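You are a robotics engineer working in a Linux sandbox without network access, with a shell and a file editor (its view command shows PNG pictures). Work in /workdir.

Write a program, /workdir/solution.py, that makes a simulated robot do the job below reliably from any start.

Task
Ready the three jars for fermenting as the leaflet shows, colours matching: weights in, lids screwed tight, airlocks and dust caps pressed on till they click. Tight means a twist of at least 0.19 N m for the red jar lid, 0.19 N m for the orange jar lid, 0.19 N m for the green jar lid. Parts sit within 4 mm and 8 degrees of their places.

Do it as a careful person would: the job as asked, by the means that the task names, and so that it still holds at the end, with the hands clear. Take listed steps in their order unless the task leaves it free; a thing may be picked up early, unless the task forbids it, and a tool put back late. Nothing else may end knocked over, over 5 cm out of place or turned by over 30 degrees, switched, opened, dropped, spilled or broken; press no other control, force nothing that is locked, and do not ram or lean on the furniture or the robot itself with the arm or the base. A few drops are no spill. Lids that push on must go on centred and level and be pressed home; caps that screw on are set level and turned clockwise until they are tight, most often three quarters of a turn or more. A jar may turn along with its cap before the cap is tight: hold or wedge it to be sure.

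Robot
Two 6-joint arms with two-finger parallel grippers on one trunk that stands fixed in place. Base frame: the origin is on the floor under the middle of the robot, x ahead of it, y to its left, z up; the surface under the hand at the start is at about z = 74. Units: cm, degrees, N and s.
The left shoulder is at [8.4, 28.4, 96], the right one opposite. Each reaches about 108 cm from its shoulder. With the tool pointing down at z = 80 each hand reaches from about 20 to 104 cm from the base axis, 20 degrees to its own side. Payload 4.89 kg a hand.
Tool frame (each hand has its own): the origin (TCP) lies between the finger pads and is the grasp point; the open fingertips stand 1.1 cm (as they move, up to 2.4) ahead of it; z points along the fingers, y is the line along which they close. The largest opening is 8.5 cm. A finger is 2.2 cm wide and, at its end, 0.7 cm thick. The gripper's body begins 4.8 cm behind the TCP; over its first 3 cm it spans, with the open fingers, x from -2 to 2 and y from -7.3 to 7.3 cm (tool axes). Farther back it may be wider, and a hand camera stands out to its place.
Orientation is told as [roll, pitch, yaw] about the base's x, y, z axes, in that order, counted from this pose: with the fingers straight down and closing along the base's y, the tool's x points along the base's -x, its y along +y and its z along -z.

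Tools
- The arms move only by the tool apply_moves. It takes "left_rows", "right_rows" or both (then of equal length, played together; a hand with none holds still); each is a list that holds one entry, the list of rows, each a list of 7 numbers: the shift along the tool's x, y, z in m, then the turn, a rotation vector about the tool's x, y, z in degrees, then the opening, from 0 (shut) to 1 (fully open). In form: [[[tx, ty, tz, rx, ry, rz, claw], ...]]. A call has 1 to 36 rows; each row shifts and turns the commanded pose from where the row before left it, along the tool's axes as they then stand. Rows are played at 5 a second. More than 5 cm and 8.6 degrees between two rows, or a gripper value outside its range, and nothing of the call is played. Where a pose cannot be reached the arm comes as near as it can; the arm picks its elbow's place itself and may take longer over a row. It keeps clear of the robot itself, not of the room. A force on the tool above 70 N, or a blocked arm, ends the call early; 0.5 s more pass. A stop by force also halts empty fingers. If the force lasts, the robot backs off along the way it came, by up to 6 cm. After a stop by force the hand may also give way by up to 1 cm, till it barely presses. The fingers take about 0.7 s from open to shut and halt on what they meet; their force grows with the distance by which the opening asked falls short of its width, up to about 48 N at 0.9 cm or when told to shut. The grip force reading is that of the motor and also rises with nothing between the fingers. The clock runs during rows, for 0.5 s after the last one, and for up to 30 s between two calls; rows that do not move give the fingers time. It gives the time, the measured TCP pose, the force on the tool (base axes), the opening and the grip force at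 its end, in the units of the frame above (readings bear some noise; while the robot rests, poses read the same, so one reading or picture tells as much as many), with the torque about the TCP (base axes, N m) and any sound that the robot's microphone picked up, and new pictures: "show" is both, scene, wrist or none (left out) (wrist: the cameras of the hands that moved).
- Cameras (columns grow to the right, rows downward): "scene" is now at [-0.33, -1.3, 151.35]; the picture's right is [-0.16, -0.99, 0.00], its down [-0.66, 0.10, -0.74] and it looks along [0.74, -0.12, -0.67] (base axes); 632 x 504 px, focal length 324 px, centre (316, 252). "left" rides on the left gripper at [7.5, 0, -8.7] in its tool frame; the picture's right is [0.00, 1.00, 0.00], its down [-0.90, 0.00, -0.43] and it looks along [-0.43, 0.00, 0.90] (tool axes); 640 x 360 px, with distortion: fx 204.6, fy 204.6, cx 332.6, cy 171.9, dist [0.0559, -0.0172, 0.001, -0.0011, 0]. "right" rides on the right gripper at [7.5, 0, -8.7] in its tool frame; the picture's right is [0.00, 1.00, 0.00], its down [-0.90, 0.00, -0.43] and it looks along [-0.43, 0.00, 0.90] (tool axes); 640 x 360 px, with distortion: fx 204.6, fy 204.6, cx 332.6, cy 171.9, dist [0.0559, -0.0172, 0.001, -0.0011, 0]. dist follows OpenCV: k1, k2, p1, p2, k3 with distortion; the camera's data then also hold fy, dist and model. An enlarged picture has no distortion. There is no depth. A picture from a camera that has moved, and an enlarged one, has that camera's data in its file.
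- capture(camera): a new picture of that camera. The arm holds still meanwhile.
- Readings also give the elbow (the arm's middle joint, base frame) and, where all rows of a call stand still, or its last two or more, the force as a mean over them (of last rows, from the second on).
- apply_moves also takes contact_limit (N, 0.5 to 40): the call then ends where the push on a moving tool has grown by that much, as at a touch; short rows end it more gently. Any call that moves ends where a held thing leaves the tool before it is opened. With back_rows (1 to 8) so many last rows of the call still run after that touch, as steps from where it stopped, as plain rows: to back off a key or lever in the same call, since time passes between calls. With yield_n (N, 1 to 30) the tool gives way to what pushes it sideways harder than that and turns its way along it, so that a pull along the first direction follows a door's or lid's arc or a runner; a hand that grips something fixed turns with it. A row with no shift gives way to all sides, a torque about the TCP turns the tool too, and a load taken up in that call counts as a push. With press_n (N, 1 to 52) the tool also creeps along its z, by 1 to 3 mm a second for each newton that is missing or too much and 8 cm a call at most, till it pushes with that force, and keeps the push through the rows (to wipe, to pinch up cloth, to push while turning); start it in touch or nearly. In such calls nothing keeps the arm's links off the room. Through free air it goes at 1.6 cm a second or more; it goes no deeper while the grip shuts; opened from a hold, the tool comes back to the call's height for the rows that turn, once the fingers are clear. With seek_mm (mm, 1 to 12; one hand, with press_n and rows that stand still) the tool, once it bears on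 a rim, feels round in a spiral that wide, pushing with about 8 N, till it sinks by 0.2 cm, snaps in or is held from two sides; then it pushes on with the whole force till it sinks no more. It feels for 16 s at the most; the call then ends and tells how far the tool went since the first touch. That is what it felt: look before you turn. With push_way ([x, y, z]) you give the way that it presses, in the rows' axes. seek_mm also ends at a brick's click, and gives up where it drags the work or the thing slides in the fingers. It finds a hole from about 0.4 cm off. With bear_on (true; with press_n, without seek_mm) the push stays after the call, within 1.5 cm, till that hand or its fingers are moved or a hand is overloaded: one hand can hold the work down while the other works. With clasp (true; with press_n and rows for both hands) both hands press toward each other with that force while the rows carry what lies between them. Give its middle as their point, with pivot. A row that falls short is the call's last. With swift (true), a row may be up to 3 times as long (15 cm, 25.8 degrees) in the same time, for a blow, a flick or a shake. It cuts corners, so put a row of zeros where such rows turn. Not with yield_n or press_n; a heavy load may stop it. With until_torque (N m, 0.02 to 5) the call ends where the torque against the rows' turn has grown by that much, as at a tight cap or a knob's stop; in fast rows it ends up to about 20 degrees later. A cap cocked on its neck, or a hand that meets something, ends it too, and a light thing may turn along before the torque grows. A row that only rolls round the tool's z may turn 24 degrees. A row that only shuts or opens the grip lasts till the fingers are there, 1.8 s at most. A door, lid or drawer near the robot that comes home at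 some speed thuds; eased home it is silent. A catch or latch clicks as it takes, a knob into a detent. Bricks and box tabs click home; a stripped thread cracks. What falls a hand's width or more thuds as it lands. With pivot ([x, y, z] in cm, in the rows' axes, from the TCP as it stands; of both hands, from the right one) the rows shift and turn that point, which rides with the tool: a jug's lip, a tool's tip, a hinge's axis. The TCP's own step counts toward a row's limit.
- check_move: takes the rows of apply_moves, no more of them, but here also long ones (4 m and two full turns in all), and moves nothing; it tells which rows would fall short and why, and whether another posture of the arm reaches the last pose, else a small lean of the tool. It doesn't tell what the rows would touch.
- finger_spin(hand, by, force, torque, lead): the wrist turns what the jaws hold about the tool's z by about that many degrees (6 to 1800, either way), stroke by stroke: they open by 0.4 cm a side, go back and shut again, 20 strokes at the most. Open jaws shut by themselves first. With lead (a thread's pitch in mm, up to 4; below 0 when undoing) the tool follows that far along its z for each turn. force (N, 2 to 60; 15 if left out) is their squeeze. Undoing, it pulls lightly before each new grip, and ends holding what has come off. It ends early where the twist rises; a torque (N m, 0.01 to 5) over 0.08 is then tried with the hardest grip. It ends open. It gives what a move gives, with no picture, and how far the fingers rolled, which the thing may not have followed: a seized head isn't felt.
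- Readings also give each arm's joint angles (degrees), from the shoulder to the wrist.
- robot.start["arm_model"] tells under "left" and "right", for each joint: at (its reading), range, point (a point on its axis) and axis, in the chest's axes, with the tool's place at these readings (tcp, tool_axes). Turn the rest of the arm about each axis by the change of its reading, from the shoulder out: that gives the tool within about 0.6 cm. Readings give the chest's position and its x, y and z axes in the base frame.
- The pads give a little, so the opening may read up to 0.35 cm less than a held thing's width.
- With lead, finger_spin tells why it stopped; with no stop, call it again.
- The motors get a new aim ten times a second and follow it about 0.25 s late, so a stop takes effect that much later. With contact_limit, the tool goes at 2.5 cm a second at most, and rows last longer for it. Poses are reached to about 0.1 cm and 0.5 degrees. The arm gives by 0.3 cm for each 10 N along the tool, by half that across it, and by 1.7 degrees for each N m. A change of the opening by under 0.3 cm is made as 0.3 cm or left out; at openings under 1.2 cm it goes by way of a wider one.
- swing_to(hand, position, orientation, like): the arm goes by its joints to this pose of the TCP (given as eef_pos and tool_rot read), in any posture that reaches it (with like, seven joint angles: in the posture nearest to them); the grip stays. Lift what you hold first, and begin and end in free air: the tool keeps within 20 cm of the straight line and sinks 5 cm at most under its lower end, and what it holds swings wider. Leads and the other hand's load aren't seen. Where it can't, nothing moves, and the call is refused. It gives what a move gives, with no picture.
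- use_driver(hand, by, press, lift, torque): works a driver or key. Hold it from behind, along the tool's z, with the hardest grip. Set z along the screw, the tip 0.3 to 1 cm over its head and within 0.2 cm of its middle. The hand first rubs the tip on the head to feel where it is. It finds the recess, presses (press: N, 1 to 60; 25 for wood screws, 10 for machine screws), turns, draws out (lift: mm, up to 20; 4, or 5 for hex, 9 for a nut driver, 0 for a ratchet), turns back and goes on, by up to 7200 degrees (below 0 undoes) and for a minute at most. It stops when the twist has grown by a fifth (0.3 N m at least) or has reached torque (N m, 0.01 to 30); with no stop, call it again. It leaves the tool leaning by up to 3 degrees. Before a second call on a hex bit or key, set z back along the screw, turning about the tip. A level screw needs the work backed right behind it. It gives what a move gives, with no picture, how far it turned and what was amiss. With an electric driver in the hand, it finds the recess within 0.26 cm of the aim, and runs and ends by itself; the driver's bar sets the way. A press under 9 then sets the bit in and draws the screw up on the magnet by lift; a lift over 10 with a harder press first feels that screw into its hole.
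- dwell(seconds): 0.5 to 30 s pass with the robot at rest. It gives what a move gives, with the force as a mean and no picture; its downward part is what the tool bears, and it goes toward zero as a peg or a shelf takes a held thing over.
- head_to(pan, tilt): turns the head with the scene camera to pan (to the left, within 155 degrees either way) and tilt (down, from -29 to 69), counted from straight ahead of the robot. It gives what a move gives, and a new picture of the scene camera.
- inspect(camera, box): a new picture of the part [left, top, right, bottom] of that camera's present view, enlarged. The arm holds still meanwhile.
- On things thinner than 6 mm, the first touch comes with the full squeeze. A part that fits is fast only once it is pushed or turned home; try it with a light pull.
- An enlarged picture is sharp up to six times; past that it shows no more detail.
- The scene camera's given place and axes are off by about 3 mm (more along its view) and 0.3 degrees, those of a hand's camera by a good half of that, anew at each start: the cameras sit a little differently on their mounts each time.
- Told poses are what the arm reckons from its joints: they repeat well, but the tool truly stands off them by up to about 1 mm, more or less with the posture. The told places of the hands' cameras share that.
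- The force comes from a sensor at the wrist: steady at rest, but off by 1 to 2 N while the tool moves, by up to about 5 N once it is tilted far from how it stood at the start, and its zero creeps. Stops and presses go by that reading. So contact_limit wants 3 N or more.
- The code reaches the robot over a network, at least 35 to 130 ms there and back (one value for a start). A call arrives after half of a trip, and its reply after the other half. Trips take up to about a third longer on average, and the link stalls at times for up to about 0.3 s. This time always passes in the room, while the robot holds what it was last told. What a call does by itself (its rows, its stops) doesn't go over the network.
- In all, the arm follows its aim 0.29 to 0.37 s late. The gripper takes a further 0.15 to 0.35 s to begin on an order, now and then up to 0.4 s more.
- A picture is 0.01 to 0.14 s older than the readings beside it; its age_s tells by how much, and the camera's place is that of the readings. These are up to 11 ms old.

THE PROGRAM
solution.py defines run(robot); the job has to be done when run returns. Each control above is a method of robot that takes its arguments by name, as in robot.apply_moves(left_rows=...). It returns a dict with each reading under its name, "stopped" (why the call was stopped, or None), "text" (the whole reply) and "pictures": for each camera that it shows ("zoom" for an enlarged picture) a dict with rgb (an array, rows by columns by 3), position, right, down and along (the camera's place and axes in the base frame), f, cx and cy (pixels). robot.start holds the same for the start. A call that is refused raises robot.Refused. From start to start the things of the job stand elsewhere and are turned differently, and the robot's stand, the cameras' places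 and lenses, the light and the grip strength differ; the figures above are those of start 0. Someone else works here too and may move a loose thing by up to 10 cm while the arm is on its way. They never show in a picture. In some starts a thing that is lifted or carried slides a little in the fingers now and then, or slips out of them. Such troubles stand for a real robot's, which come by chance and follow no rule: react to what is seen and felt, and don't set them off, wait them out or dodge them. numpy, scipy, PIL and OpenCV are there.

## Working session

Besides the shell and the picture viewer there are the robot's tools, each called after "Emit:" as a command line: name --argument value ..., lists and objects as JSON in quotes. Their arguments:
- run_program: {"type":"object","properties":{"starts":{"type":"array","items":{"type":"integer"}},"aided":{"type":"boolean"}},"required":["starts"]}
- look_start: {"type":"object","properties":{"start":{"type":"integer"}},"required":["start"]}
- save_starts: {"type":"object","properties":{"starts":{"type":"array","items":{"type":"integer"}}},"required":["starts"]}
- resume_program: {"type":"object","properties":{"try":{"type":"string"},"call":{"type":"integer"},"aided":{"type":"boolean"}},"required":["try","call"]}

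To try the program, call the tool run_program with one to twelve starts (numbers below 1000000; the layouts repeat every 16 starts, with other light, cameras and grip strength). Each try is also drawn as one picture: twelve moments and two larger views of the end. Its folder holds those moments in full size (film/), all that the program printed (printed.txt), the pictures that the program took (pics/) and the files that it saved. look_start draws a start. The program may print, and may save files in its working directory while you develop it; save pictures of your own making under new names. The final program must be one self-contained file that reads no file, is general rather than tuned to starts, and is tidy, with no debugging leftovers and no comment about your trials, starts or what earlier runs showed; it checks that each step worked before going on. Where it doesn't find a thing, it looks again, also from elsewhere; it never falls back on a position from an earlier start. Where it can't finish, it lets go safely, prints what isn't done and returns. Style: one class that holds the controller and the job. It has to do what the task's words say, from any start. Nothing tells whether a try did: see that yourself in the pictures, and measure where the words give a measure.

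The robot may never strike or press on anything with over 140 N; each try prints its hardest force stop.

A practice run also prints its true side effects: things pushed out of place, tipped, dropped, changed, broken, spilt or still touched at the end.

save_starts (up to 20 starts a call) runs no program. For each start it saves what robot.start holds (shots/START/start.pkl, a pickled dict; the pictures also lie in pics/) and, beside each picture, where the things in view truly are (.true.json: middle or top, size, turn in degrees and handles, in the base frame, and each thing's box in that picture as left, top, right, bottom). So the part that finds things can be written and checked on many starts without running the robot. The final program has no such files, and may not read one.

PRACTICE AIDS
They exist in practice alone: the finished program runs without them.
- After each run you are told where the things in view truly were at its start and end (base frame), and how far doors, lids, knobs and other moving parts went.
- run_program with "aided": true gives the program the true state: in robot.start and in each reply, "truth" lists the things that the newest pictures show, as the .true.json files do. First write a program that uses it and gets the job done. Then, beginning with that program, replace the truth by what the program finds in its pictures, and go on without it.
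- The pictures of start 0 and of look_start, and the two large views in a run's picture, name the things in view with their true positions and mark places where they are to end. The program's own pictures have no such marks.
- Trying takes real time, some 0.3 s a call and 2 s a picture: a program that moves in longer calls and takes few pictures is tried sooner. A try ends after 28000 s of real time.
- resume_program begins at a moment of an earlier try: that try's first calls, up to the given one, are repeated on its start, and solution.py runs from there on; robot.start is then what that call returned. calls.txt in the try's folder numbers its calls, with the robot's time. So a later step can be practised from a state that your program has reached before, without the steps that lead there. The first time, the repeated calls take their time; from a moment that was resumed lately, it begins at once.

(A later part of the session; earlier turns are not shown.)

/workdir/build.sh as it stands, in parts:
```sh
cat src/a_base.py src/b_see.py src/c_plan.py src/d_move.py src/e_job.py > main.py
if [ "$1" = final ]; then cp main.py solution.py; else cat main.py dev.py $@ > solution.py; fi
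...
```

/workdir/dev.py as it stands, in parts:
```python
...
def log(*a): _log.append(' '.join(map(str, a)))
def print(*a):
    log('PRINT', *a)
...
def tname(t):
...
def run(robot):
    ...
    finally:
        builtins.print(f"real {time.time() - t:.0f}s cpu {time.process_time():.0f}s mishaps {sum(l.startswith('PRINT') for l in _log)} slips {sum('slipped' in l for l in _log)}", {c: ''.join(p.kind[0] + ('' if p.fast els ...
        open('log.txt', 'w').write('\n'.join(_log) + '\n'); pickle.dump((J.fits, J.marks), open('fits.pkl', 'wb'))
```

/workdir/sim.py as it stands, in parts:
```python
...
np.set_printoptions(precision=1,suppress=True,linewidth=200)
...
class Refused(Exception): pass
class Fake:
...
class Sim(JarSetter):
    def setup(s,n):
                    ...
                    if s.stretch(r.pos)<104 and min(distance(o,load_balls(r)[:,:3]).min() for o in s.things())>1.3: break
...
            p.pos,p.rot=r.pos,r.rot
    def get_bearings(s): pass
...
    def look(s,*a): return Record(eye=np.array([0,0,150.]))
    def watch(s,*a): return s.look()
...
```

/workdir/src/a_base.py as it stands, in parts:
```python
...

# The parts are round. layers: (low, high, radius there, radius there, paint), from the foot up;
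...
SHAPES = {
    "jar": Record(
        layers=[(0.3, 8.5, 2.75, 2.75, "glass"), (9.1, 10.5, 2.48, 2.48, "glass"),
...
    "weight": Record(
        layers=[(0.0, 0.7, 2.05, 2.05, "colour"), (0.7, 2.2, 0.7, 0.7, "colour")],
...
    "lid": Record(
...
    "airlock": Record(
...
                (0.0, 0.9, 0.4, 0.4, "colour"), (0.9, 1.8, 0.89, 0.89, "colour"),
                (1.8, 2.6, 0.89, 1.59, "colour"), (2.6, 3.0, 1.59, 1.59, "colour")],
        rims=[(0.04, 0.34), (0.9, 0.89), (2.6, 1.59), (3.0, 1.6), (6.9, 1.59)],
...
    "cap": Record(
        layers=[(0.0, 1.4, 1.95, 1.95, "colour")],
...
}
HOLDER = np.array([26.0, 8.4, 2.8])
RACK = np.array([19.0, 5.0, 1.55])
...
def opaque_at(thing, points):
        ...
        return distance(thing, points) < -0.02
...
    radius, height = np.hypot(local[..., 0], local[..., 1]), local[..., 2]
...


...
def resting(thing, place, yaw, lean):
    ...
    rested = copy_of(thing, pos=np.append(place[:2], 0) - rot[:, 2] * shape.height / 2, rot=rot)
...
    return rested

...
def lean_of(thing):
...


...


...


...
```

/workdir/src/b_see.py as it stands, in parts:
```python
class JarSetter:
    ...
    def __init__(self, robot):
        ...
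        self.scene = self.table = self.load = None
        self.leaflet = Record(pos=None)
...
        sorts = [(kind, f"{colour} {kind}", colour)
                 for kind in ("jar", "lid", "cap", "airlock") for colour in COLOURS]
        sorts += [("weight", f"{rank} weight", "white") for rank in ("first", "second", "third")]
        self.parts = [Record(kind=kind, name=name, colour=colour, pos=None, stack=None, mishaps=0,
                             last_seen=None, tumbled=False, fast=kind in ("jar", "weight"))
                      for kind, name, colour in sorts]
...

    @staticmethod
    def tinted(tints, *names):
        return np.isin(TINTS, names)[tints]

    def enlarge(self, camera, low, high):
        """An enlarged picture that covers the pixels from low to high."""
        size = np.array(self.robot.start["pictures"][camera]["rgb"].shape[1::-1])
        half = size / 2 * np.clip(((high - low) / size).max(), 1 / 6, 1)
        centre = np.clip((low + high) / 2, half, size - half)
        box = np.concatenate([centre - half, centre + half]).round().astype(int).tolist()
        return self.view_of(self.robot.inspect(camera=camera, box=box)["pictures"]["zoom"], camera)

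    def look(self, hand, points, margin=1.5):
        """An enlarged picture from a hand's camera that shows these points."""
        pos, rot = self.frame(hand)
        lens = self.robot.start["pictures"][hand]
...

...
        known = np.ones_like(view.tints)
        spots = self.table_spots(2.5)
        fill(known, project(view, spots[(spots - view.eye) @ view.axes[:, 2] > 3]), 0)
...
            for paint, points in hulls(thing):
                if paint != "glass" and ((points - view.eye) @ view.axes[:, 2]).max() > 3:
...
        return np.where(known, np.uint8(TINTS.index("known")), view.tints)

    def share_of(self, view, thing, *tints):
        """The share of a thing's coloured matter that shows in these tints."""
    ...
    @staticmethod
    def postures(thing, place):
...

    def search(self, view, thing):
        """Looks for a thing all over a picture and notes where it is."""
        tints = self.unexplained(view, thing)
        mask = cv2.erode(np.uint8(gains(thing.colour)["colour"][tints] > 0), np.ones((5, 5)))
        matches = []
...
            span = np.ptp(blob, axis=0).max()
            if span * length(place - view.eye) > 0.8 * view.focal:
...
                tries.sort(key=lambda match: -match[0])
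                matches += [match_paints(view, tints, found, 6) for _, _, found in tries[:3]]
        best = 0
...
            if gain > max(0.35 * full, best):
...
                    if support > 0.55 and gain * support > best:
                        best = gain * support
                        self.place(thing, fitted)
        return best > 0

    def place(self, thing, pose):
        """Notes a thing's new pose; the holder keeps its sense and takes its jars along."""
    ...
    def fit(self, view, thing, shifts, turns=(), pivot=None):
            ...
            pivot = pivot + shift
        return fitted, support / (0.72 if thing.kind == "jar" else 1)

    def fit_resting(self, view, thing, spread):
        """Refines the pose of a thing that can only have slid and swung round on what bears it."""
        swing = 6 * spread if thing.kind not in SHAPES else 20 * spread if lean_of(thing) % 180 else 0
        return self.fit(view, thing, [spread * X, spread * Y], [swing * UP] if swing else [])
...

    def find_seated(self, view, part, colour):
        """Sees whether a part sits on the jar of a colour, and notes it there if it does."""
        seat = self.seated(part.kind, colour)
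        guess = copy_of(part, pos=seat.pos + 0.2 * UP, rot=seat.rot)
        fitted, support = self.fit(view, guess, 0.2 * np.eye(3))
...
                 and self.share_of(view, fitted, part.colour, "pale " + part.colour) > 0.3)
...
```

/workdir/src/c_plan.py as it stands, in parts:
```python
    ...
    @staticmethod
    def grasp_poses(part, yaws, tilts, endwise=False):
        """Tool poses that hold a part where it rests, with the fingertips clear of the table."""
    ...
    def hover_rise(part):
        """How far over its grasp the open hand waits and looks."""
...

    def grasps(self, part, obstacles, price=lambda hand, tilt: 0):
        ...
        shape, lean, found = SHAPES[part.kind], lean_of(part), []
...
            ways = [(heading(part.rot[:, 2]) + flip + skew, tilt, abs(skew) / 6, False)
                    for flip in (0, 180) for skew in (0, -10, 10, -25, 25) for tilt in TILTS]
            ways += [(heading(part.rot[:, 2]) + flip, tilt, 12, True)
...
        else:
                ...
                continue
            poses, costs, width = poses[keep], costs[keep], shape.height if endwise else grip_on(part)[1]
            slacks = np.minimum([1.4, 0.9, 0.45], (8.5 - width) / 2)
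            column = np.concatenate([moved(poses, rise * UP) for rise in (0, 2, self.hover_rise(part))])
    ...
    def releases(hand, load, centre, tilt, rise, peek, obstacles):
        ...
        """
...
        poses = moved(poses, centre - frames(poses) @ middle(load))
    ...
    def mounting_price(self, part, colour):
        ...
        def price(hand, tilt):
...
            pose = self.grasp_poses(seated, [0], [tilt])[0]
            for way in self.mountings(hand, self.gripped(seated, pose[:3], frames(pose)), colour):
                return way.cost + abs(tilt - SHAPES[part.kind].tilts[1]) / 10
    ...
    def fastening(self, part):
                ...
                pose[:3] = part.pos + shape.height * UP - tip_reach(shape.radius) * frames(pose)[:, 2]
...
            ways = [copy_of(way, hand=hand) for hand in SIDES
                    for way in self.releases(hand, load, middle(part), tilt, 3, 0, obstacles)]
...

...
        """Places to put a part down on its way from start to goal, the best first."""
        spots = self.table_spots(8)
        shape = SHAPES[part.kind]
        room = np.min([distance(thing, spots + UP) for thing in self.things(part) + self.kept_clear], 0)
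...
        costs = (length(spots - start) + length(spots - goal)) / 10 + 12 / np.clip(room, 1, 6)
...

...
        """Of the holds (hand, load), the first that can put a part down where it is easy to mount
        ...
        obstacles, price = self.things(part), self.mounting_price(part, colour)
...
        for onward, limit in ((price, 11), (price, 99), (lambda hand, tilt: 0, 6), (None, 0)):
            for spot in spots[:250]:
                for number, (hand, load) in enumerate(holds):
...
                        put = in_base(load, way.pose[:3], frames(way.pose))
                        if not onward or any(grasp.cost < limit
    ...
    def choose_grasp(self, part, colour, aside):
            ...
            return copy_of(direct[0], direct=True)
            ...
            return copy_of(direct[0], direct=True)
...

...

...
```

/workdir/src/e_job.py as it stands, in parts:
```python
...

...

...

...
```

View /workdir/v/a.png

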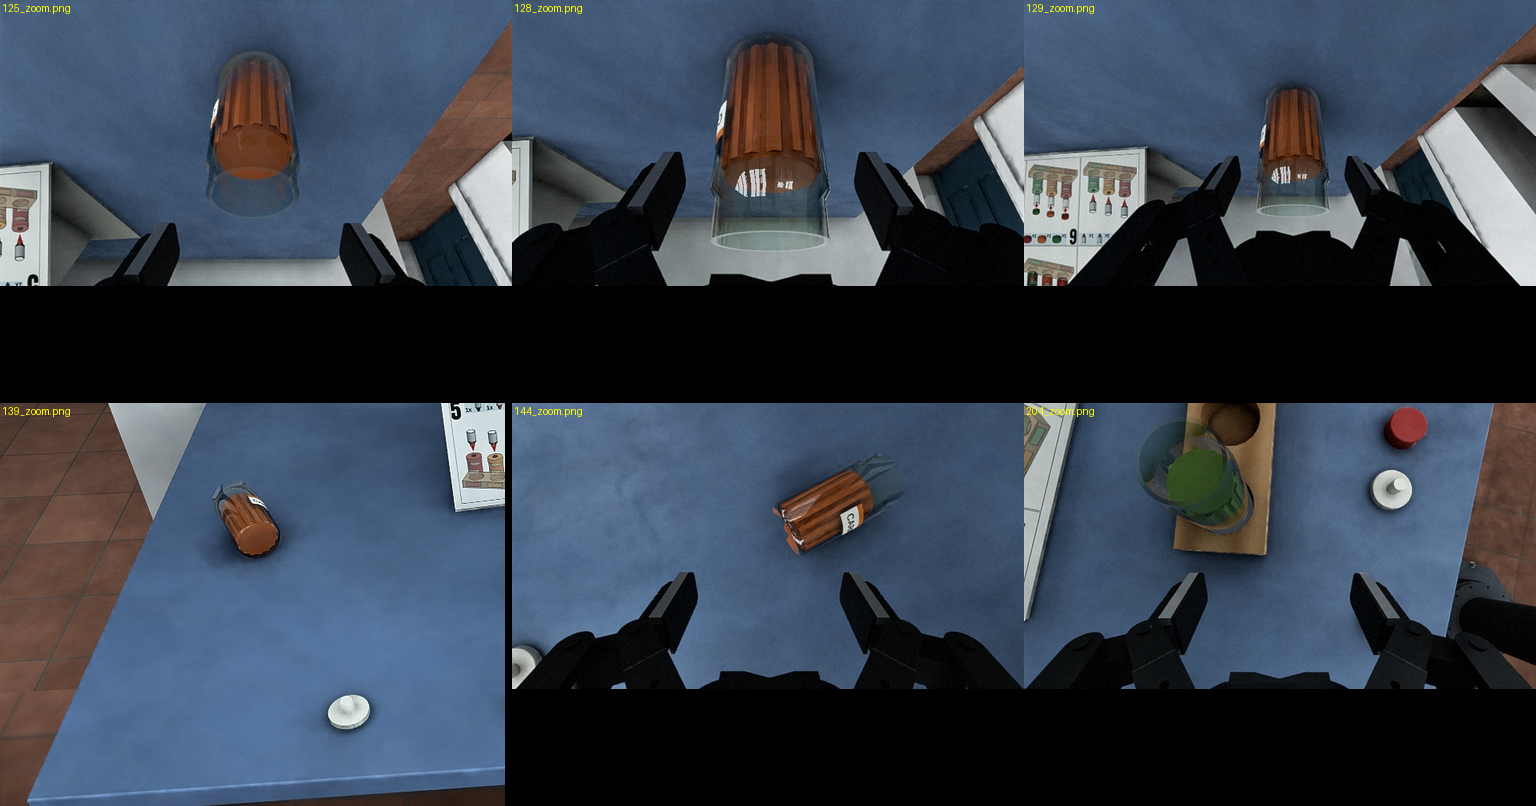

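```bash
cd /workdir && python - <<'E'
from ed import *
A,B,P,M,J='src/a_base.py','src/b_see.py','src/c_plan.py','src/d_move.py','src/e_job.py'
s=open(A).read(); i=s.index('# The parts are round.'); j=s.index('HOLDER = np.array')
s=s[:i]+'''# The parts are round. layers: (low, high, radius there, radius there, paint), from the foot up;
# hollow: height and radius of the recess underneath; rims: (height, radius) of the sharp edges;
# leans: how the axis can lean at rest; grips: (height, width, how far the fingertips reach past)
# on the upright and on the tumbled part; seat: height of the mounted part's foot over the table;
# entry: how far it goes into or onto the part below; tilts: the least, best and greatest tilt of
# the tool for mounting it.
SHAPES = {
    "jar": Record(
        layers=[(0.3, 8.5, 2.75, 2.75, "glass"), (9.1, 10.5, 2.48, 2.48, "glass"),
                (0.4, 7.6, 2.38, 2.38, "colour")],
        rims=[(10.5, 2.48), (10.5, 2.24), (7.6, 2.26)],
        radius=2.75, height=10.5, hollow=(0, 0), leans=(0, 90),
        grips=[(7.5, 5.5, 1.1), (6.0, 5.5, 1.1)], seat=0.8, entry=2.0, tilts=(-65, 0, 50)),
    "weight": Record(
        layers=[(0.0, 0.7, 2.05, 2.05, "colour"), (0.7, 2.2, 0.7, 0.7, "colour")],
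        rims=[(0.1, 2.05), (0.7, 2.05), (2.17, 0.6)],
        radius=2.05, height=2.2, hollow=(0, 0), leans=(0, 134),
        grips=[(1.9, 1.4, 0.4), (0.4, 4.1, 0.7)], seat=8.4, entry=2.9, tilts=(-4, 0, 4)),
    "lid": Record(
        layers=[(0.0, 1.6, 2.9, 2.9, "colour"), (1.6, 1.9, 0.94, 0.94, "black")],
        rims=[(0.04, 2.89), (1.6, 2.89), (1.6, 0.94), (1.87, 0.94), (0.0, 2.6), (1.3, 2.6)],
        radius=2.9, height=1.9, hollow=(1.3, 2.6), leans=(0, 90, 180),
        grips=[(1.0, 5.76, 0.65), (0.7, 5.76, 0.8)], seat=10.05, entry=1.25, tilts=(-50, 0, 50)),
    "airlock": Record(
        layers=[(3.0, 6.9, 1.6, 1.6, "glass"), (3.0, 5.55, 0.8, 0.8, "pale"),
                (0.0, 0.9, 0.4, 0.4, "colour"), (0.9, 1.8, 0.89, 0.89, "colour"),
                (1.8, 2.6, 0.89, 1.59, "colour"), (2.6, 3.0, 1.59, 1.59, "colour")],
        rims=[(0.04, 0.34), (0.9, 0.89), (2.6, 1.59), (3.0, 1.6), (6.9, 1.59)],
        radius=1.6, height=6.9, hollow=(0, 0), leans=(0, 90),
        grips=[(4.6, 3.18, 1.1)] * 2, seat=11.0, entry=0.95, tilts=(25, 45, 95)),
    "cap": Record(
        layers=[(0.0, 1.4, 1.95, 1.95, "colour")],
        rims=[(0.06, 1.95), (1.36, 1.92), (0.0, 1.68), (1.0, 1.68)],
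        radius=1.95, height=1.4, hollow=(1.0, 1.68), leans=(0, 90, 180),
        grips=[(0.9, 3.9, 0.6), (0.6, 3.9, 0.7)], seat=16.9, entry=1.0, tilts=(-50, 0, 50)),
}
'''+s[j:]
open(A,'w').write(s)
sub(A,'''    local = (points - thing.pos) @ thing.rot
    radius, height = np.hypot(local[..., 0], local[..., 1]), local[..., 2]
    return np.any([radius < np.interp(height, (low, high), (below, above), 0, 0) - 0.04
                   for low, high, below, above, paint in SHAPES[thing.kind].layers
                   if paint != "glass"], 0)
''','''    shape, local = SHAPES[thing.kind], (points - thing.pos) @ thing.rot
    radius, height = np.hypot(local[..., 0], local[..., 1]), local[..., 2]
    inside = np.any([radius < np.interp(height, (low, high), (below, above), 0, 0) - 0.04
                     for low, high, below, above, paint in shape.layers if paint != "glass"], 0)
    return inside & ((height > shape.hollow[0]) | (radius > shape.hollow[1]))
''','''    """0 for a part that stands, 90 for one that lies on its side."""
    return 90 * round(np.degrees(np.arccos(np.clip(thing.rot[2, 2], -1, 1))) / 90)
''','''    """0 for a part that stands, 90 for one on its side, more for one that is upside down."""
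    lean = np.degrees(np.arccos(np.clip(thing.rot[2, 2], -1, 1)))
    return min(SHAPES[thing.kind].leans, key=lambda rest: abs(rest - lean))


def grip_on(part):
    """Height and width of the grip on a resting part, and how far the fingertips reach past."""
    return SHAPES[part.kind].grips[lean_of(part) > 0]


def setting_down(load):
    """The tool's tilt and the part's lean for putting a held part down: an airlock on its side,
    the others as upright as can be."""
    upright = attitude(load)
    if abs(load.rot[1, 2]) > 0.8:
        return 0, 90
    if load.kind == "airlock" or load.kind == "jar" and abs(upright) > 55:
        return upright - np.copysign(90, upright), 90
    tilt = upright if abs(upright) < 55 else np.copysign(45, upright)
    return tilt, abs(upright - tilt)
''','''    lowest = 0 if lean == 0 else min(points[:, 2].min() for _, points in hulls(rested)) - rested.pos[2]
    rested.pos[2] = TABLE - lowest
''','''    rested.pos[2] = TABLE + (rested.pos[2] - surface(rested)[:, 2].min() if lean else 0)
''')

sub(B,'mishaps=0,\n                             fast=','mishaps=0,\n                             last_seen=None, tumbled=False, fast=',
'self.leaflet = Record(pos=None)','self.leaflet = Record(pos=None)',
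'20 * spread if lean_of(thing) == 90 else 0','20 * spread if lean_of(thing) % 180 else 0',
'(0.6 if thing.kind == "jar" else 1)','(0.72 if thing.kind == "jar" else 1)',
'there = (support > 0.55 and length(fitted.pos - guess.pos) < 0.6','there = (support > 0.66 and length(fitted.pos - guess.pos) < 0.6',
'''        self.rack = Record(kind="rack", name="rack", colour="wood", size=RACK, pos=None)
        self.holder = Record(kind="holder", name="holder", colour="wood", size=HOLDER, pos=None)
''','''        self.rack, self.holder = (
            Record(kind=kind, name=kind, colour="wood", size=size, pos=None, tumbled=False)
            for kind, size in (("rack", RACK), ("holder", HOLDER)))
''')
method(B,'unexplained','''
    def unexplained(self, view, sought):
        """A picture's tints, blanked where they can't be those of the thing that is sought."""
        known = np.ones_like(view.tints)
        spots = self.table_spots(2.5)
        fill(known, project(view, spots[(spots - view.eye) @ view.axes[:, 2] > 3]), 0)
        for thing in self.things(sought):
            may_bear = sought.tumbled and thing is not self.leaflet or thing is self.rack
            for paint, points in hulls(thing):
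                if paint != "glass" and ((points - view.eye) @ view.axes[:, 2]).max() > 3:
                    fill(known, project(view, points), 2 if may_bear and thing.colour != sought.colour else 1)
        known[(known == 2) & self.tinted(view.tints, sought.colour)] = 0
        return np.where(known, np.uint8(TINTS.index("known")), view.tints)
''')
method(B,'postures','''
    @staticmethod
    def postures(thing, place):
        """The ways in which a thing may be found at a place, in a list for each lean."""
        if thing.kind not in SHAPES:
            return [[copy_of(thing, pos=np.append(place[:2], TABLE), rot=turn(UP, yaw))
                     for yaw in range(0, 180, 3)]]
        leans = SHAPES[thing.kind].leans if thing.tumbled or thing.kind == "airlock" else [0]
        ways = [[resting(thing, place, yaw, lean) for yaw in (YAWS if lean % 180 else [0])]
                for lean in leans]
        if thing.kind == "airlock":
            ways[0][0].pos[2] += RACK[2] - 0.9  # it stands only with its stem in the rack
        return ways
''')
method(B,'search','''
    def search(self, view, thing):
        """Looks for a thing all over a picture and notes where it is."""
        tints = self.unexplained(view, thing)
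        mask = cv2.erode(np.uint8(gains(thing.colour)["colour"][tints] > 0), np.ones((5, 5)))
        matches = []
        for blob, ways in product(self.blobs(mask)[:6], self.postures(thing, UP)):
            place = lift(view, (blob.min(0) + blob.max(0)) / 2, middle(ways[0])[2])
            span = np.ptp(blob, axis=0).max()
            if span * length(place - view.eye) > 0.8 * view.focal:
                tries = [match_paints(view, tints, copy_of(way, pos=way.pos + place * (1, 1, 0)), span / 2 + 6)
                         for way in ways]
                tries.sort(key=lambda match: -match[0])
                matches += [match_paints(view, tints, found, 6) for _, _, found in tries[:3]]
        best = 0
        for gain, full, found in sorted(matches, key=lambda match: -match[0]):
            if gain > max(0.35 * full, best):
                fits = [self.fit_resting(view, found, 0.3)]
                if thing.tumbled and view.camera in SIDES:
                    ray = (view.eye - middle(found)) / 15
                    propped, support = self.fit(view, found, [0.4 * X, 0.4 * Y, ray], 15 * found.rot.T[:2])
                    fits.append((propped, support - 0.12))
                for fitted, support in fits:
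                    if support > 0.55 and gain * support > best:
                        best = gain * support
                        self.place(thing, fitted)
        return best > 0
''')

method(P,'grasp_poses','''
    @staticmethod
    def grasp_poses(part, yaws, tilts, endwise=False):
        """Tool poses that hold a part where it rests, with the fingertips clear of the table."""
        shape, (height, width, depth) = SHAPES[part.kind], grip_on(part)
        poses = np.zeros((len(yaws), 5))
        poses[:, 3], poses[:, 4] = yaws, tilts
        along = frames(poses)[..., 2]
        if endwise:
            return moved(poses, middle(part) + (shape.radius - 0.2 - tip_reach(shape.height)) * along)
        pinch = part.pos + height * part.rot[:, 2]
        lowest = pinch[2] + depth * along[:, 2] - 0.6 * length(along[:, :2])
        poses[:, 2] = np.maximum(TABLE + 0.3 - lowest, 0)
        return moved(poses, pinch + (depth - tip_reach(width)) * along)
''')
sub(P,'''        shape = SHAPES[part.kind]
        return 4.2 if lean_of(part) else max(4.2, shape.height - shape.pinch + 2.5)
''','''        pinch = part.pos + grip_on(part)[0] * part.rot[:, 2]
        return max(4.2, (middle(part) + extents(part) - pinch)[2] + 2.5)
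''','''        if lean == 90:
            ways = [(heading''','''        if lean % 180:
            ways = [(heading''','''                     for flip in (90, 270) for tilt in TILTS]''','''                     for flip in (90, 270) for tilt in TILTS if part.kind == "airlock"]''',
'shape.height if endwise else shape.width\n','shape.height if endwise else grip_on(part)[1]\n',
'''        shape = SHAPES[load.kind]
        width = shape.height if abs(load.rot[1, 2]) > 0.8 else shape.width
        poses = np.array([(0, 0, 0, yaw, tilt) for yaw in YAWS])''','''        poses, width = np.array([(0, 0, 0, yaw, tilt) for yaw in YAWS]), load.width''',
'seated = copy_of(self.seated(part.kind, colour), part=part)','seated = copy_of(self.seated(part.kind, colour), part=part, width=grip_on(part)[1])',
'load = in_tool(part, pose[:3], frames(pose))\n            ways','load = copy_of(in_tool(part, pose[:3], frames(pose)), width=grip_on(part)[1])\n            ways',
'room -= shape.height / 2 if part.kind == "airlock" else shape.radius','room -= max(shape.radius, shape.height / 2 if lying else 0)',
'def free_spots(self, part, start, goal):','def free_spots(self, part, start, goal, lying):',
'def stopover(self, part, colour, holds, start, lean):','def stopover(self, part, colour, holds, start):',
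'''        spots = self.free_spots(part, start, self.seated(part.kind, colour).pos)
        tilts = [wrap(attitude(load) + np.array([-lean, lean])) * (abs(load.rot[1, 2]) < 0.8) for _, load in holds]
''','''        spots = self.free_spots(part, start, self.seated(part.kind, colour).pos, setting_down(holds[0][1])[1])
''','''                centre = middle(resting(part, spot, 0, lean))
                for number, (hand, load) in enumerate(holds):
                    ways = self.releases(hand, load, centre, min(tilts[number], key=abs), 4, 0, obstacles)
                    for way in ways[::2] if lean == 90 else ways[:1]:
''','''                for number, (hand, load) in enumerate(holds):
                    tilt, lean = setting_down(load)
                    ways = self.releases(hand, load, middle(resting(part, spot, 0, lean)), tilt, 4, 0, obstacles)
                    for way in ways[::2] if lean else ways[:1]:
''','''        grasps = self.grasps(part, obstacles)
        if direct and''','''        righting = part.kind != "airlock" and lean_of(part) > 0
        grasps = self.grasps(part, obstacles, lambda hand, tilt: righting * (abs(tilt) + 45 - lean_of(part)) / 3)
        if direct and''','''[(grasp.hand, load) for grasp, load in choice],
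                                  part.pos, lean_of(part))''','''[(grasp.hand, load) for grasp, load in choice], part.pos)''',
'load = self.gripped(part, grasp.pose[:3], frames(grasp.pose))\n','load = copy_of(self.gripped(part, grasp.pose[:3], frames(grasp.pose)), width=grasp.width)\n',
'low = np.where(near.any(1), 0, 3.6)','low = np.where(near.any(1), 0, self.headroom())',
'None, self.things(), 6) < 2.5]','None, self.things(), self.headroom() + 2) < 2.5]',
'''    def route(self''','''    def headroom(self):
        """How high over the table to travel, so as to pass over what hasn't been found."""
        return max([3.6] + [SHAPES[part.kind].height + 1.5 for part in self.missing()])

    def route(self''')

sub(J,'if hasattr(part, "last_seen")]','if part.last_seen is not None]',
'(0.5 if lean_of(part) == 90 else 1.5)','(0.5 if lean_of(part) % 180 else 1.5)',
'- axis) if lean == 90 else 0','- axis) if lean % 180 else 0',
'''part=part, lean=lean,
                                width=self.width(hand), origin=part.pos)
            part.pos = None''','''part=part,
                                width=self.width(hand), pinch=grip_on(part)[0])
            part.pos, part.tumbled = None, False''',
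'SHAPES[held.kind].pinch * held.rot','held.pinch * held.rot',
'hand, part, lean = self.load.hand, self.load.part, self.load.lean\n        for _ in range(4):\n            _, way = self.stopover(part, colour, [(hand, self.load)], self.held().pos, lean)\n',
'hand, part = self.load.hand, self.load.part\n        for _ in range(4):\n            _, way = self.stopover(part, colour, [(hand, self.load)], self.held().pos)\n            _, lean = setting_down(self.load)\n',
'''        self.let_go(self.load.width + 1.2, 4)
''','''        self.let_go(self.load.width + 1.2, self.hover_rise(part))
        if lean and part.kind != "airlock":
            part.tumbled = True
            self.look_over(part)
''',
'''        hand, part, shape = self.load.hand, self.load.part, SHAPES[self.load.kind]
        self.clicked''','''        hand, part, seat = self.load.hand, self.load.part, self.seated(self.load.kind, colour)
        self.clicked''',
'self.let_go(shape.width + (0.22 if part.kind == "weight" else 1.4), self.hover_rise(part))',
'slack = 0.22 if part.kind == "weight" else 1.4  # wider fingers would jam in the jar\'s mouth\n        self.let_go(grip_on(seat)[1] + slack, self.hover_rise(seat))',
'SHAPES["lid"].width','grip_on(lid)[1]','way.look, shape.width + 1.4)','way.look, grip_on(part)[1] + 1.4)',
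'''part, colour):
            raise RuntimeError(f"the {part.name} doesn't sit''','''part, colour):
            part.tumbled = True
            raise RuntimeError(f"the {part.name} doesn't sit''',
'''    def get_bearings(self):''','''    def look_over(self, part):
        """Sees from close by how a part has come to rest."""
        view = self.look_down(middle(part))
        part.last_seen, part.pos = part.pos, None
        self.scan(view)

    def recover(self):
        """Finds the parts again that have gone missing."""
        tumbled = [part for part in self.missing() if part.tumbled]
        self.survey()
        for part in tumbled:
            if part.pos is not None:
                self.look_over(part)
        self.hunt(everywhere=False)

    def get_bearings(self):''',
'''            self.survey()
            return self.hunt(everywhere=True)''','''            for part in self.missing():
                part.tumbled = True
            self.recover()
            return self.hunt(everywhere=True)''')
method(J,'persist','''
    def persist(self, step, finished):
        """Repeats a step till its aim is reached, sorting out what goes wrong on the way."""
        mishaps, missing = 0, len(self.missing())
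        for _ in range(40):
            if finished():
                return
            try:
                if self.load:
                    self.put_aside(self.load.colour if self.load.colour in COLOURS else "orange")
                if len(self.missing()) > missing:
                    self.recover()
                missing = len(self.missing())
                if not finished():
                    step()
            except (RuntimeError, self.robot.Refused) as mishap:
                print(f"Trying again: {mishap}.")
                mishaps += 1
                if mishaps > 12:
                    raise
        raise RuntimeError("the work makes no headway")
''')
sub(M,'part.last_seen = pos\n','part.last_seen, part.tumbled = self.frame(hand)[0], True\n')
sub('dev.py',"def print(*a): log('PRINT', *a); builtins.print(*a)","def print(*a):\n    log('PRINT', *a)\n    if not a[0].startswith('Trying'): builtins.print(a[0][:700] if 'File' in a[0] else a[0][:100])",
'calls {J.robot.n} zooms {J.robot.zooms}"','mishaps {sum(l.startswith(\'PRINT\') for l in _log)} slips {sum(\'slipped\' in l for l in _log)}"')
sub('sim.py',"    def get_bearings(s): pass\n","""    def get_bearings(s): pass
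    def look_over(s,p):
        l=np.degrees(np.arccos(p.rot[2,2])); r=resting(p,middle(p),heading(p.rot[:,2]),0 if l<65 else lean_of(p)); p.pos,p.rot=r.pos,r.rot; s.log[-1]+=f'~{l:.0f}'
""","            p.pos,p.rot=r.pos,r.rot\n    def get_b","""            if TUMBLE and p.kind!='airlock' and p.name.split()[0] in('red','first'):
                g=np.random.default_rng(n); t=resting(p,middle(r),g.uniform(0,360),g.choice(SHAPES[p.kind].leans[1:]))
                if min(distance(o,load_balls(t)[:,:3]).min() for o in s.things())>.5: r=t
            p.pos,p.rot=r.pos,r.rot
    def get_b""","class Refused","import os; TUMBLE=os.environ.get('TUMBLE')\nclass Refused")
E
./build.sh && grep -n "\.pinch\|shape\.width\|\.depth\|\.lean\b" main.py; (TUMBLE=1 python sim.py 0 1 2 3 4 5 6 7 & TUMBLE=1 python sim.py 8 9 10 11 12 13 14 15; wait) 2>&1 | cut -c1-420
```

```text
1321:        pinch = held.pos + held.pinch * held.rot[:, 2]
8 OK cpu13 sim572 ops21 rJ:l0(31)~90>[78,22] HOLDERright 1.0cm 6deg rJ:l45(10) sW:l30(16)>[75,15] fW:l45(17)~44>[82,18] fW:l0(14)>[75,15] rL:r-45(11) rA:l-45(12) gA:r0(15)>[74,-25] rC:l-45(11)
9 OK cpu5 sim523 ops20 rJ:l45(47)~90>[75,12] rJ:r-45(11) tW:l0(14)>[80,8] fW:r-45(19)~44>[72,5] rL:r45(17)~90>[78,-48] rL:r-45(11) gA:r-15(13) rC:r45(17)~90>[77,-3] rC:l-45(10)
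10 OK cpu6 sim502 ops18 rJ:l30(13) sW:l15(15)>[85,20] fW:r-45(18)~44>[72,5] rL:r-45(10) oL:l-45(16) gA:r15(15)>[69,-3] gA:r-15(11) gC:r15(10) rC:r-45(14)
11 OK cpu7 sim505 ops19 HOLDERright 5.6cm 12deg rJ:l-45(11) fW:l-45(17)~44>[72,2] rL:r45(17)~90>[81,-23] rL:l45(11) rC:l45(17)~90>[78,16] rC:l-45(11)
Trying again: there is no room to put the cap down.
Trying again: there is no room to put the cap down.
Trying again: there is no room to put the cap down.
Trying again: there is no room to put the cap down.
Trying again: there is no room to put the cap down.
Trying again: there is no room to put the cap down.
Trying again: there is no room to put the cap down.
Trying again: there is no room to put the cap down.
Trying again: there is no room to put the cap down.
Trying again: there is no room to put the cap down.
Trying again: there is no room to put the cap down.
Trying again: there is no room to put the cap down.
Trying again: there is no room to put the cap down.
Giving up: there is no room to put the cap down. Not done: red jar, red lid, orange lid, green lid, red cap, orange cap, green cap, red airlock, orange airlock, green airlock, first weight, second weight, third weight.
0 FAIL cpu49 sim133 ops5 oJ:l0(4) gJ:r0(5) rC:l-45(19)~90>[80,10] sW:l0(15)>[78,2] oC:r15(15)>[85,-20]
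12 OK cpu20 sim576 ops21 oC:r15(15)>[82,-35] rJ:l-45(11) tW:l0(14)>[80,10] sW:l15(16)>[80,8] fW:l45(17)~44>[75,2] rL:r-45(17)~90>[72,-22] rL:r-45(11) rC:r30(27)~105>[77,4] rC:l-45(10)
1 OK cpu9 sim561 ops21 HOLDERright 1.6cm 0deg rJ:l45(10) tW:l30(16)>[72,8] fW:l45(16)~44>[78,13] sW:l45(18)>[80,10] rL:r45(18)~90>[72,-16] rL:l-45(11) rC:r45(17)~90>[72,-6] rC:l-45(10)
13 OK cpu8 sim530 ops20 rJ:l15(35)~90>[82,15] rJ:l-45(11) tW:l0(14)>[78,15] fW:r-45(17)~44>[75,-2] gA:r-15(21)>[81,-38] rC:r45(17)~90>[73,-26] rC:r-45(11)
2 OK cpu6 sim535 ops19 rA:r15(18)>[88,11] rJ:l-45(11) tW:l0(14)>[75,18] fW:l45(18)~44>[85,20] fW:l0(14)>[75,18] rL:r-45(11) rC:r-45(10)
3 OK cpu4 sim441 ops17 rJ:l45(51)~90>[86,25] rJ:l-45(11) fW:r-45(17)~44>[72,-20] rL:r-45(13) oA:r-45(11) gA:r-30(14) rC:l-45(10)
4 OK cpu5 sim513 ops20 rJ:l0(29)~90>[83,15] rJ:r45(11) fW:r-45(19)~44>[72,-8] rL:r-45(17)~90>[74,-45] rL:r-45(11) gA:r15(15)>[74,-25] gA:r-15(10) rC:r45(17)~90>[75,-18] rC:r-45(11)
14 OK cpu118 sim534 ops22 fW:r15(40)~104>[77,-33] rJ:r-45(11) tW:r15(15)>[78,-5] fW:r-15(28)~74>[77,-28] fW:r-45(22)~44>[75,-15] rL:r45(17)~90>[78,-46] rL:r-45(11) rC:r-15(35)~120>[77,-8] rC:r-15(25)~30>[75,-10]
15 OK cpu13 sim590 ops21 oL:r0(14)>[75,-5] HOLDERleft 1.0cm 0deg oA:l-30(21)>[78,-15] rJ:l30(12) fW:l45(17)~44>[72,32] rL:r45(17)~90>[76,-28] rL:l45(11) rC:l45(17)~90>[73,18] rC:l-45(11)
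5 OK cpu140 sim511 ops20 rJ:r-45(11) sW:l0(14)>[80,8] tW:l0(14)>[80,8] fW:l30(44)~119>[79,5] fW:l-15(25)~74>[74,2] fW:l-30(23)~59>[72,-3] rL:r-45(18) rC:r-45(12)
6 OK cpu13 sim578 ops22 gC:r0(14)>[75,-22] HOLDERright 5.6cm 0deg rJ:l45(11) tW:l0(14)>[72,15] fW:l45(16)~44>[75,13] rL:r45(17)~90>[73,-13] rL:l-45(11) gA:r0(19)>[74,-35] rC:l-45(17)~90>[80,17] rC:l-45(10)
7 OK cpu25 sim525 ops19 fW:r45(17)~44>[75,-15] HOLDERright 4.0cm 6deg rJ:l-45(12) rL:r45(17)~90>[73,-45] rL:r45(10) rA:r-30(16) rC:r45(17)~90>[75,-23] rC:r-45(11)
```

```bash
cd /workdir && ls && wc -l src/*.py dev.py
```

```text
build.sh
dev.py
e1.py
e2.py
e3.py
e4.py
e5.py
e6.py
e7.py
e8.py
ed.py
elib.py
fl.py
lay.py
lg.sh
main.py
mont.py
pics
pr.sh
runs
shots
sim.py
solution.py
src
start0
t1.py
t10.py
t11.py
t2.py
t3.py
t4.py
t5.py
t6.py
t7.py
t8.py
t9.py
u.py
v
  442 src/a_base.py
  320 src/b_see.py
  300 src/c_plan.py
  103 src/d_move.py
  443 src/e_job.py
   76 dev.py
 1684 total
```

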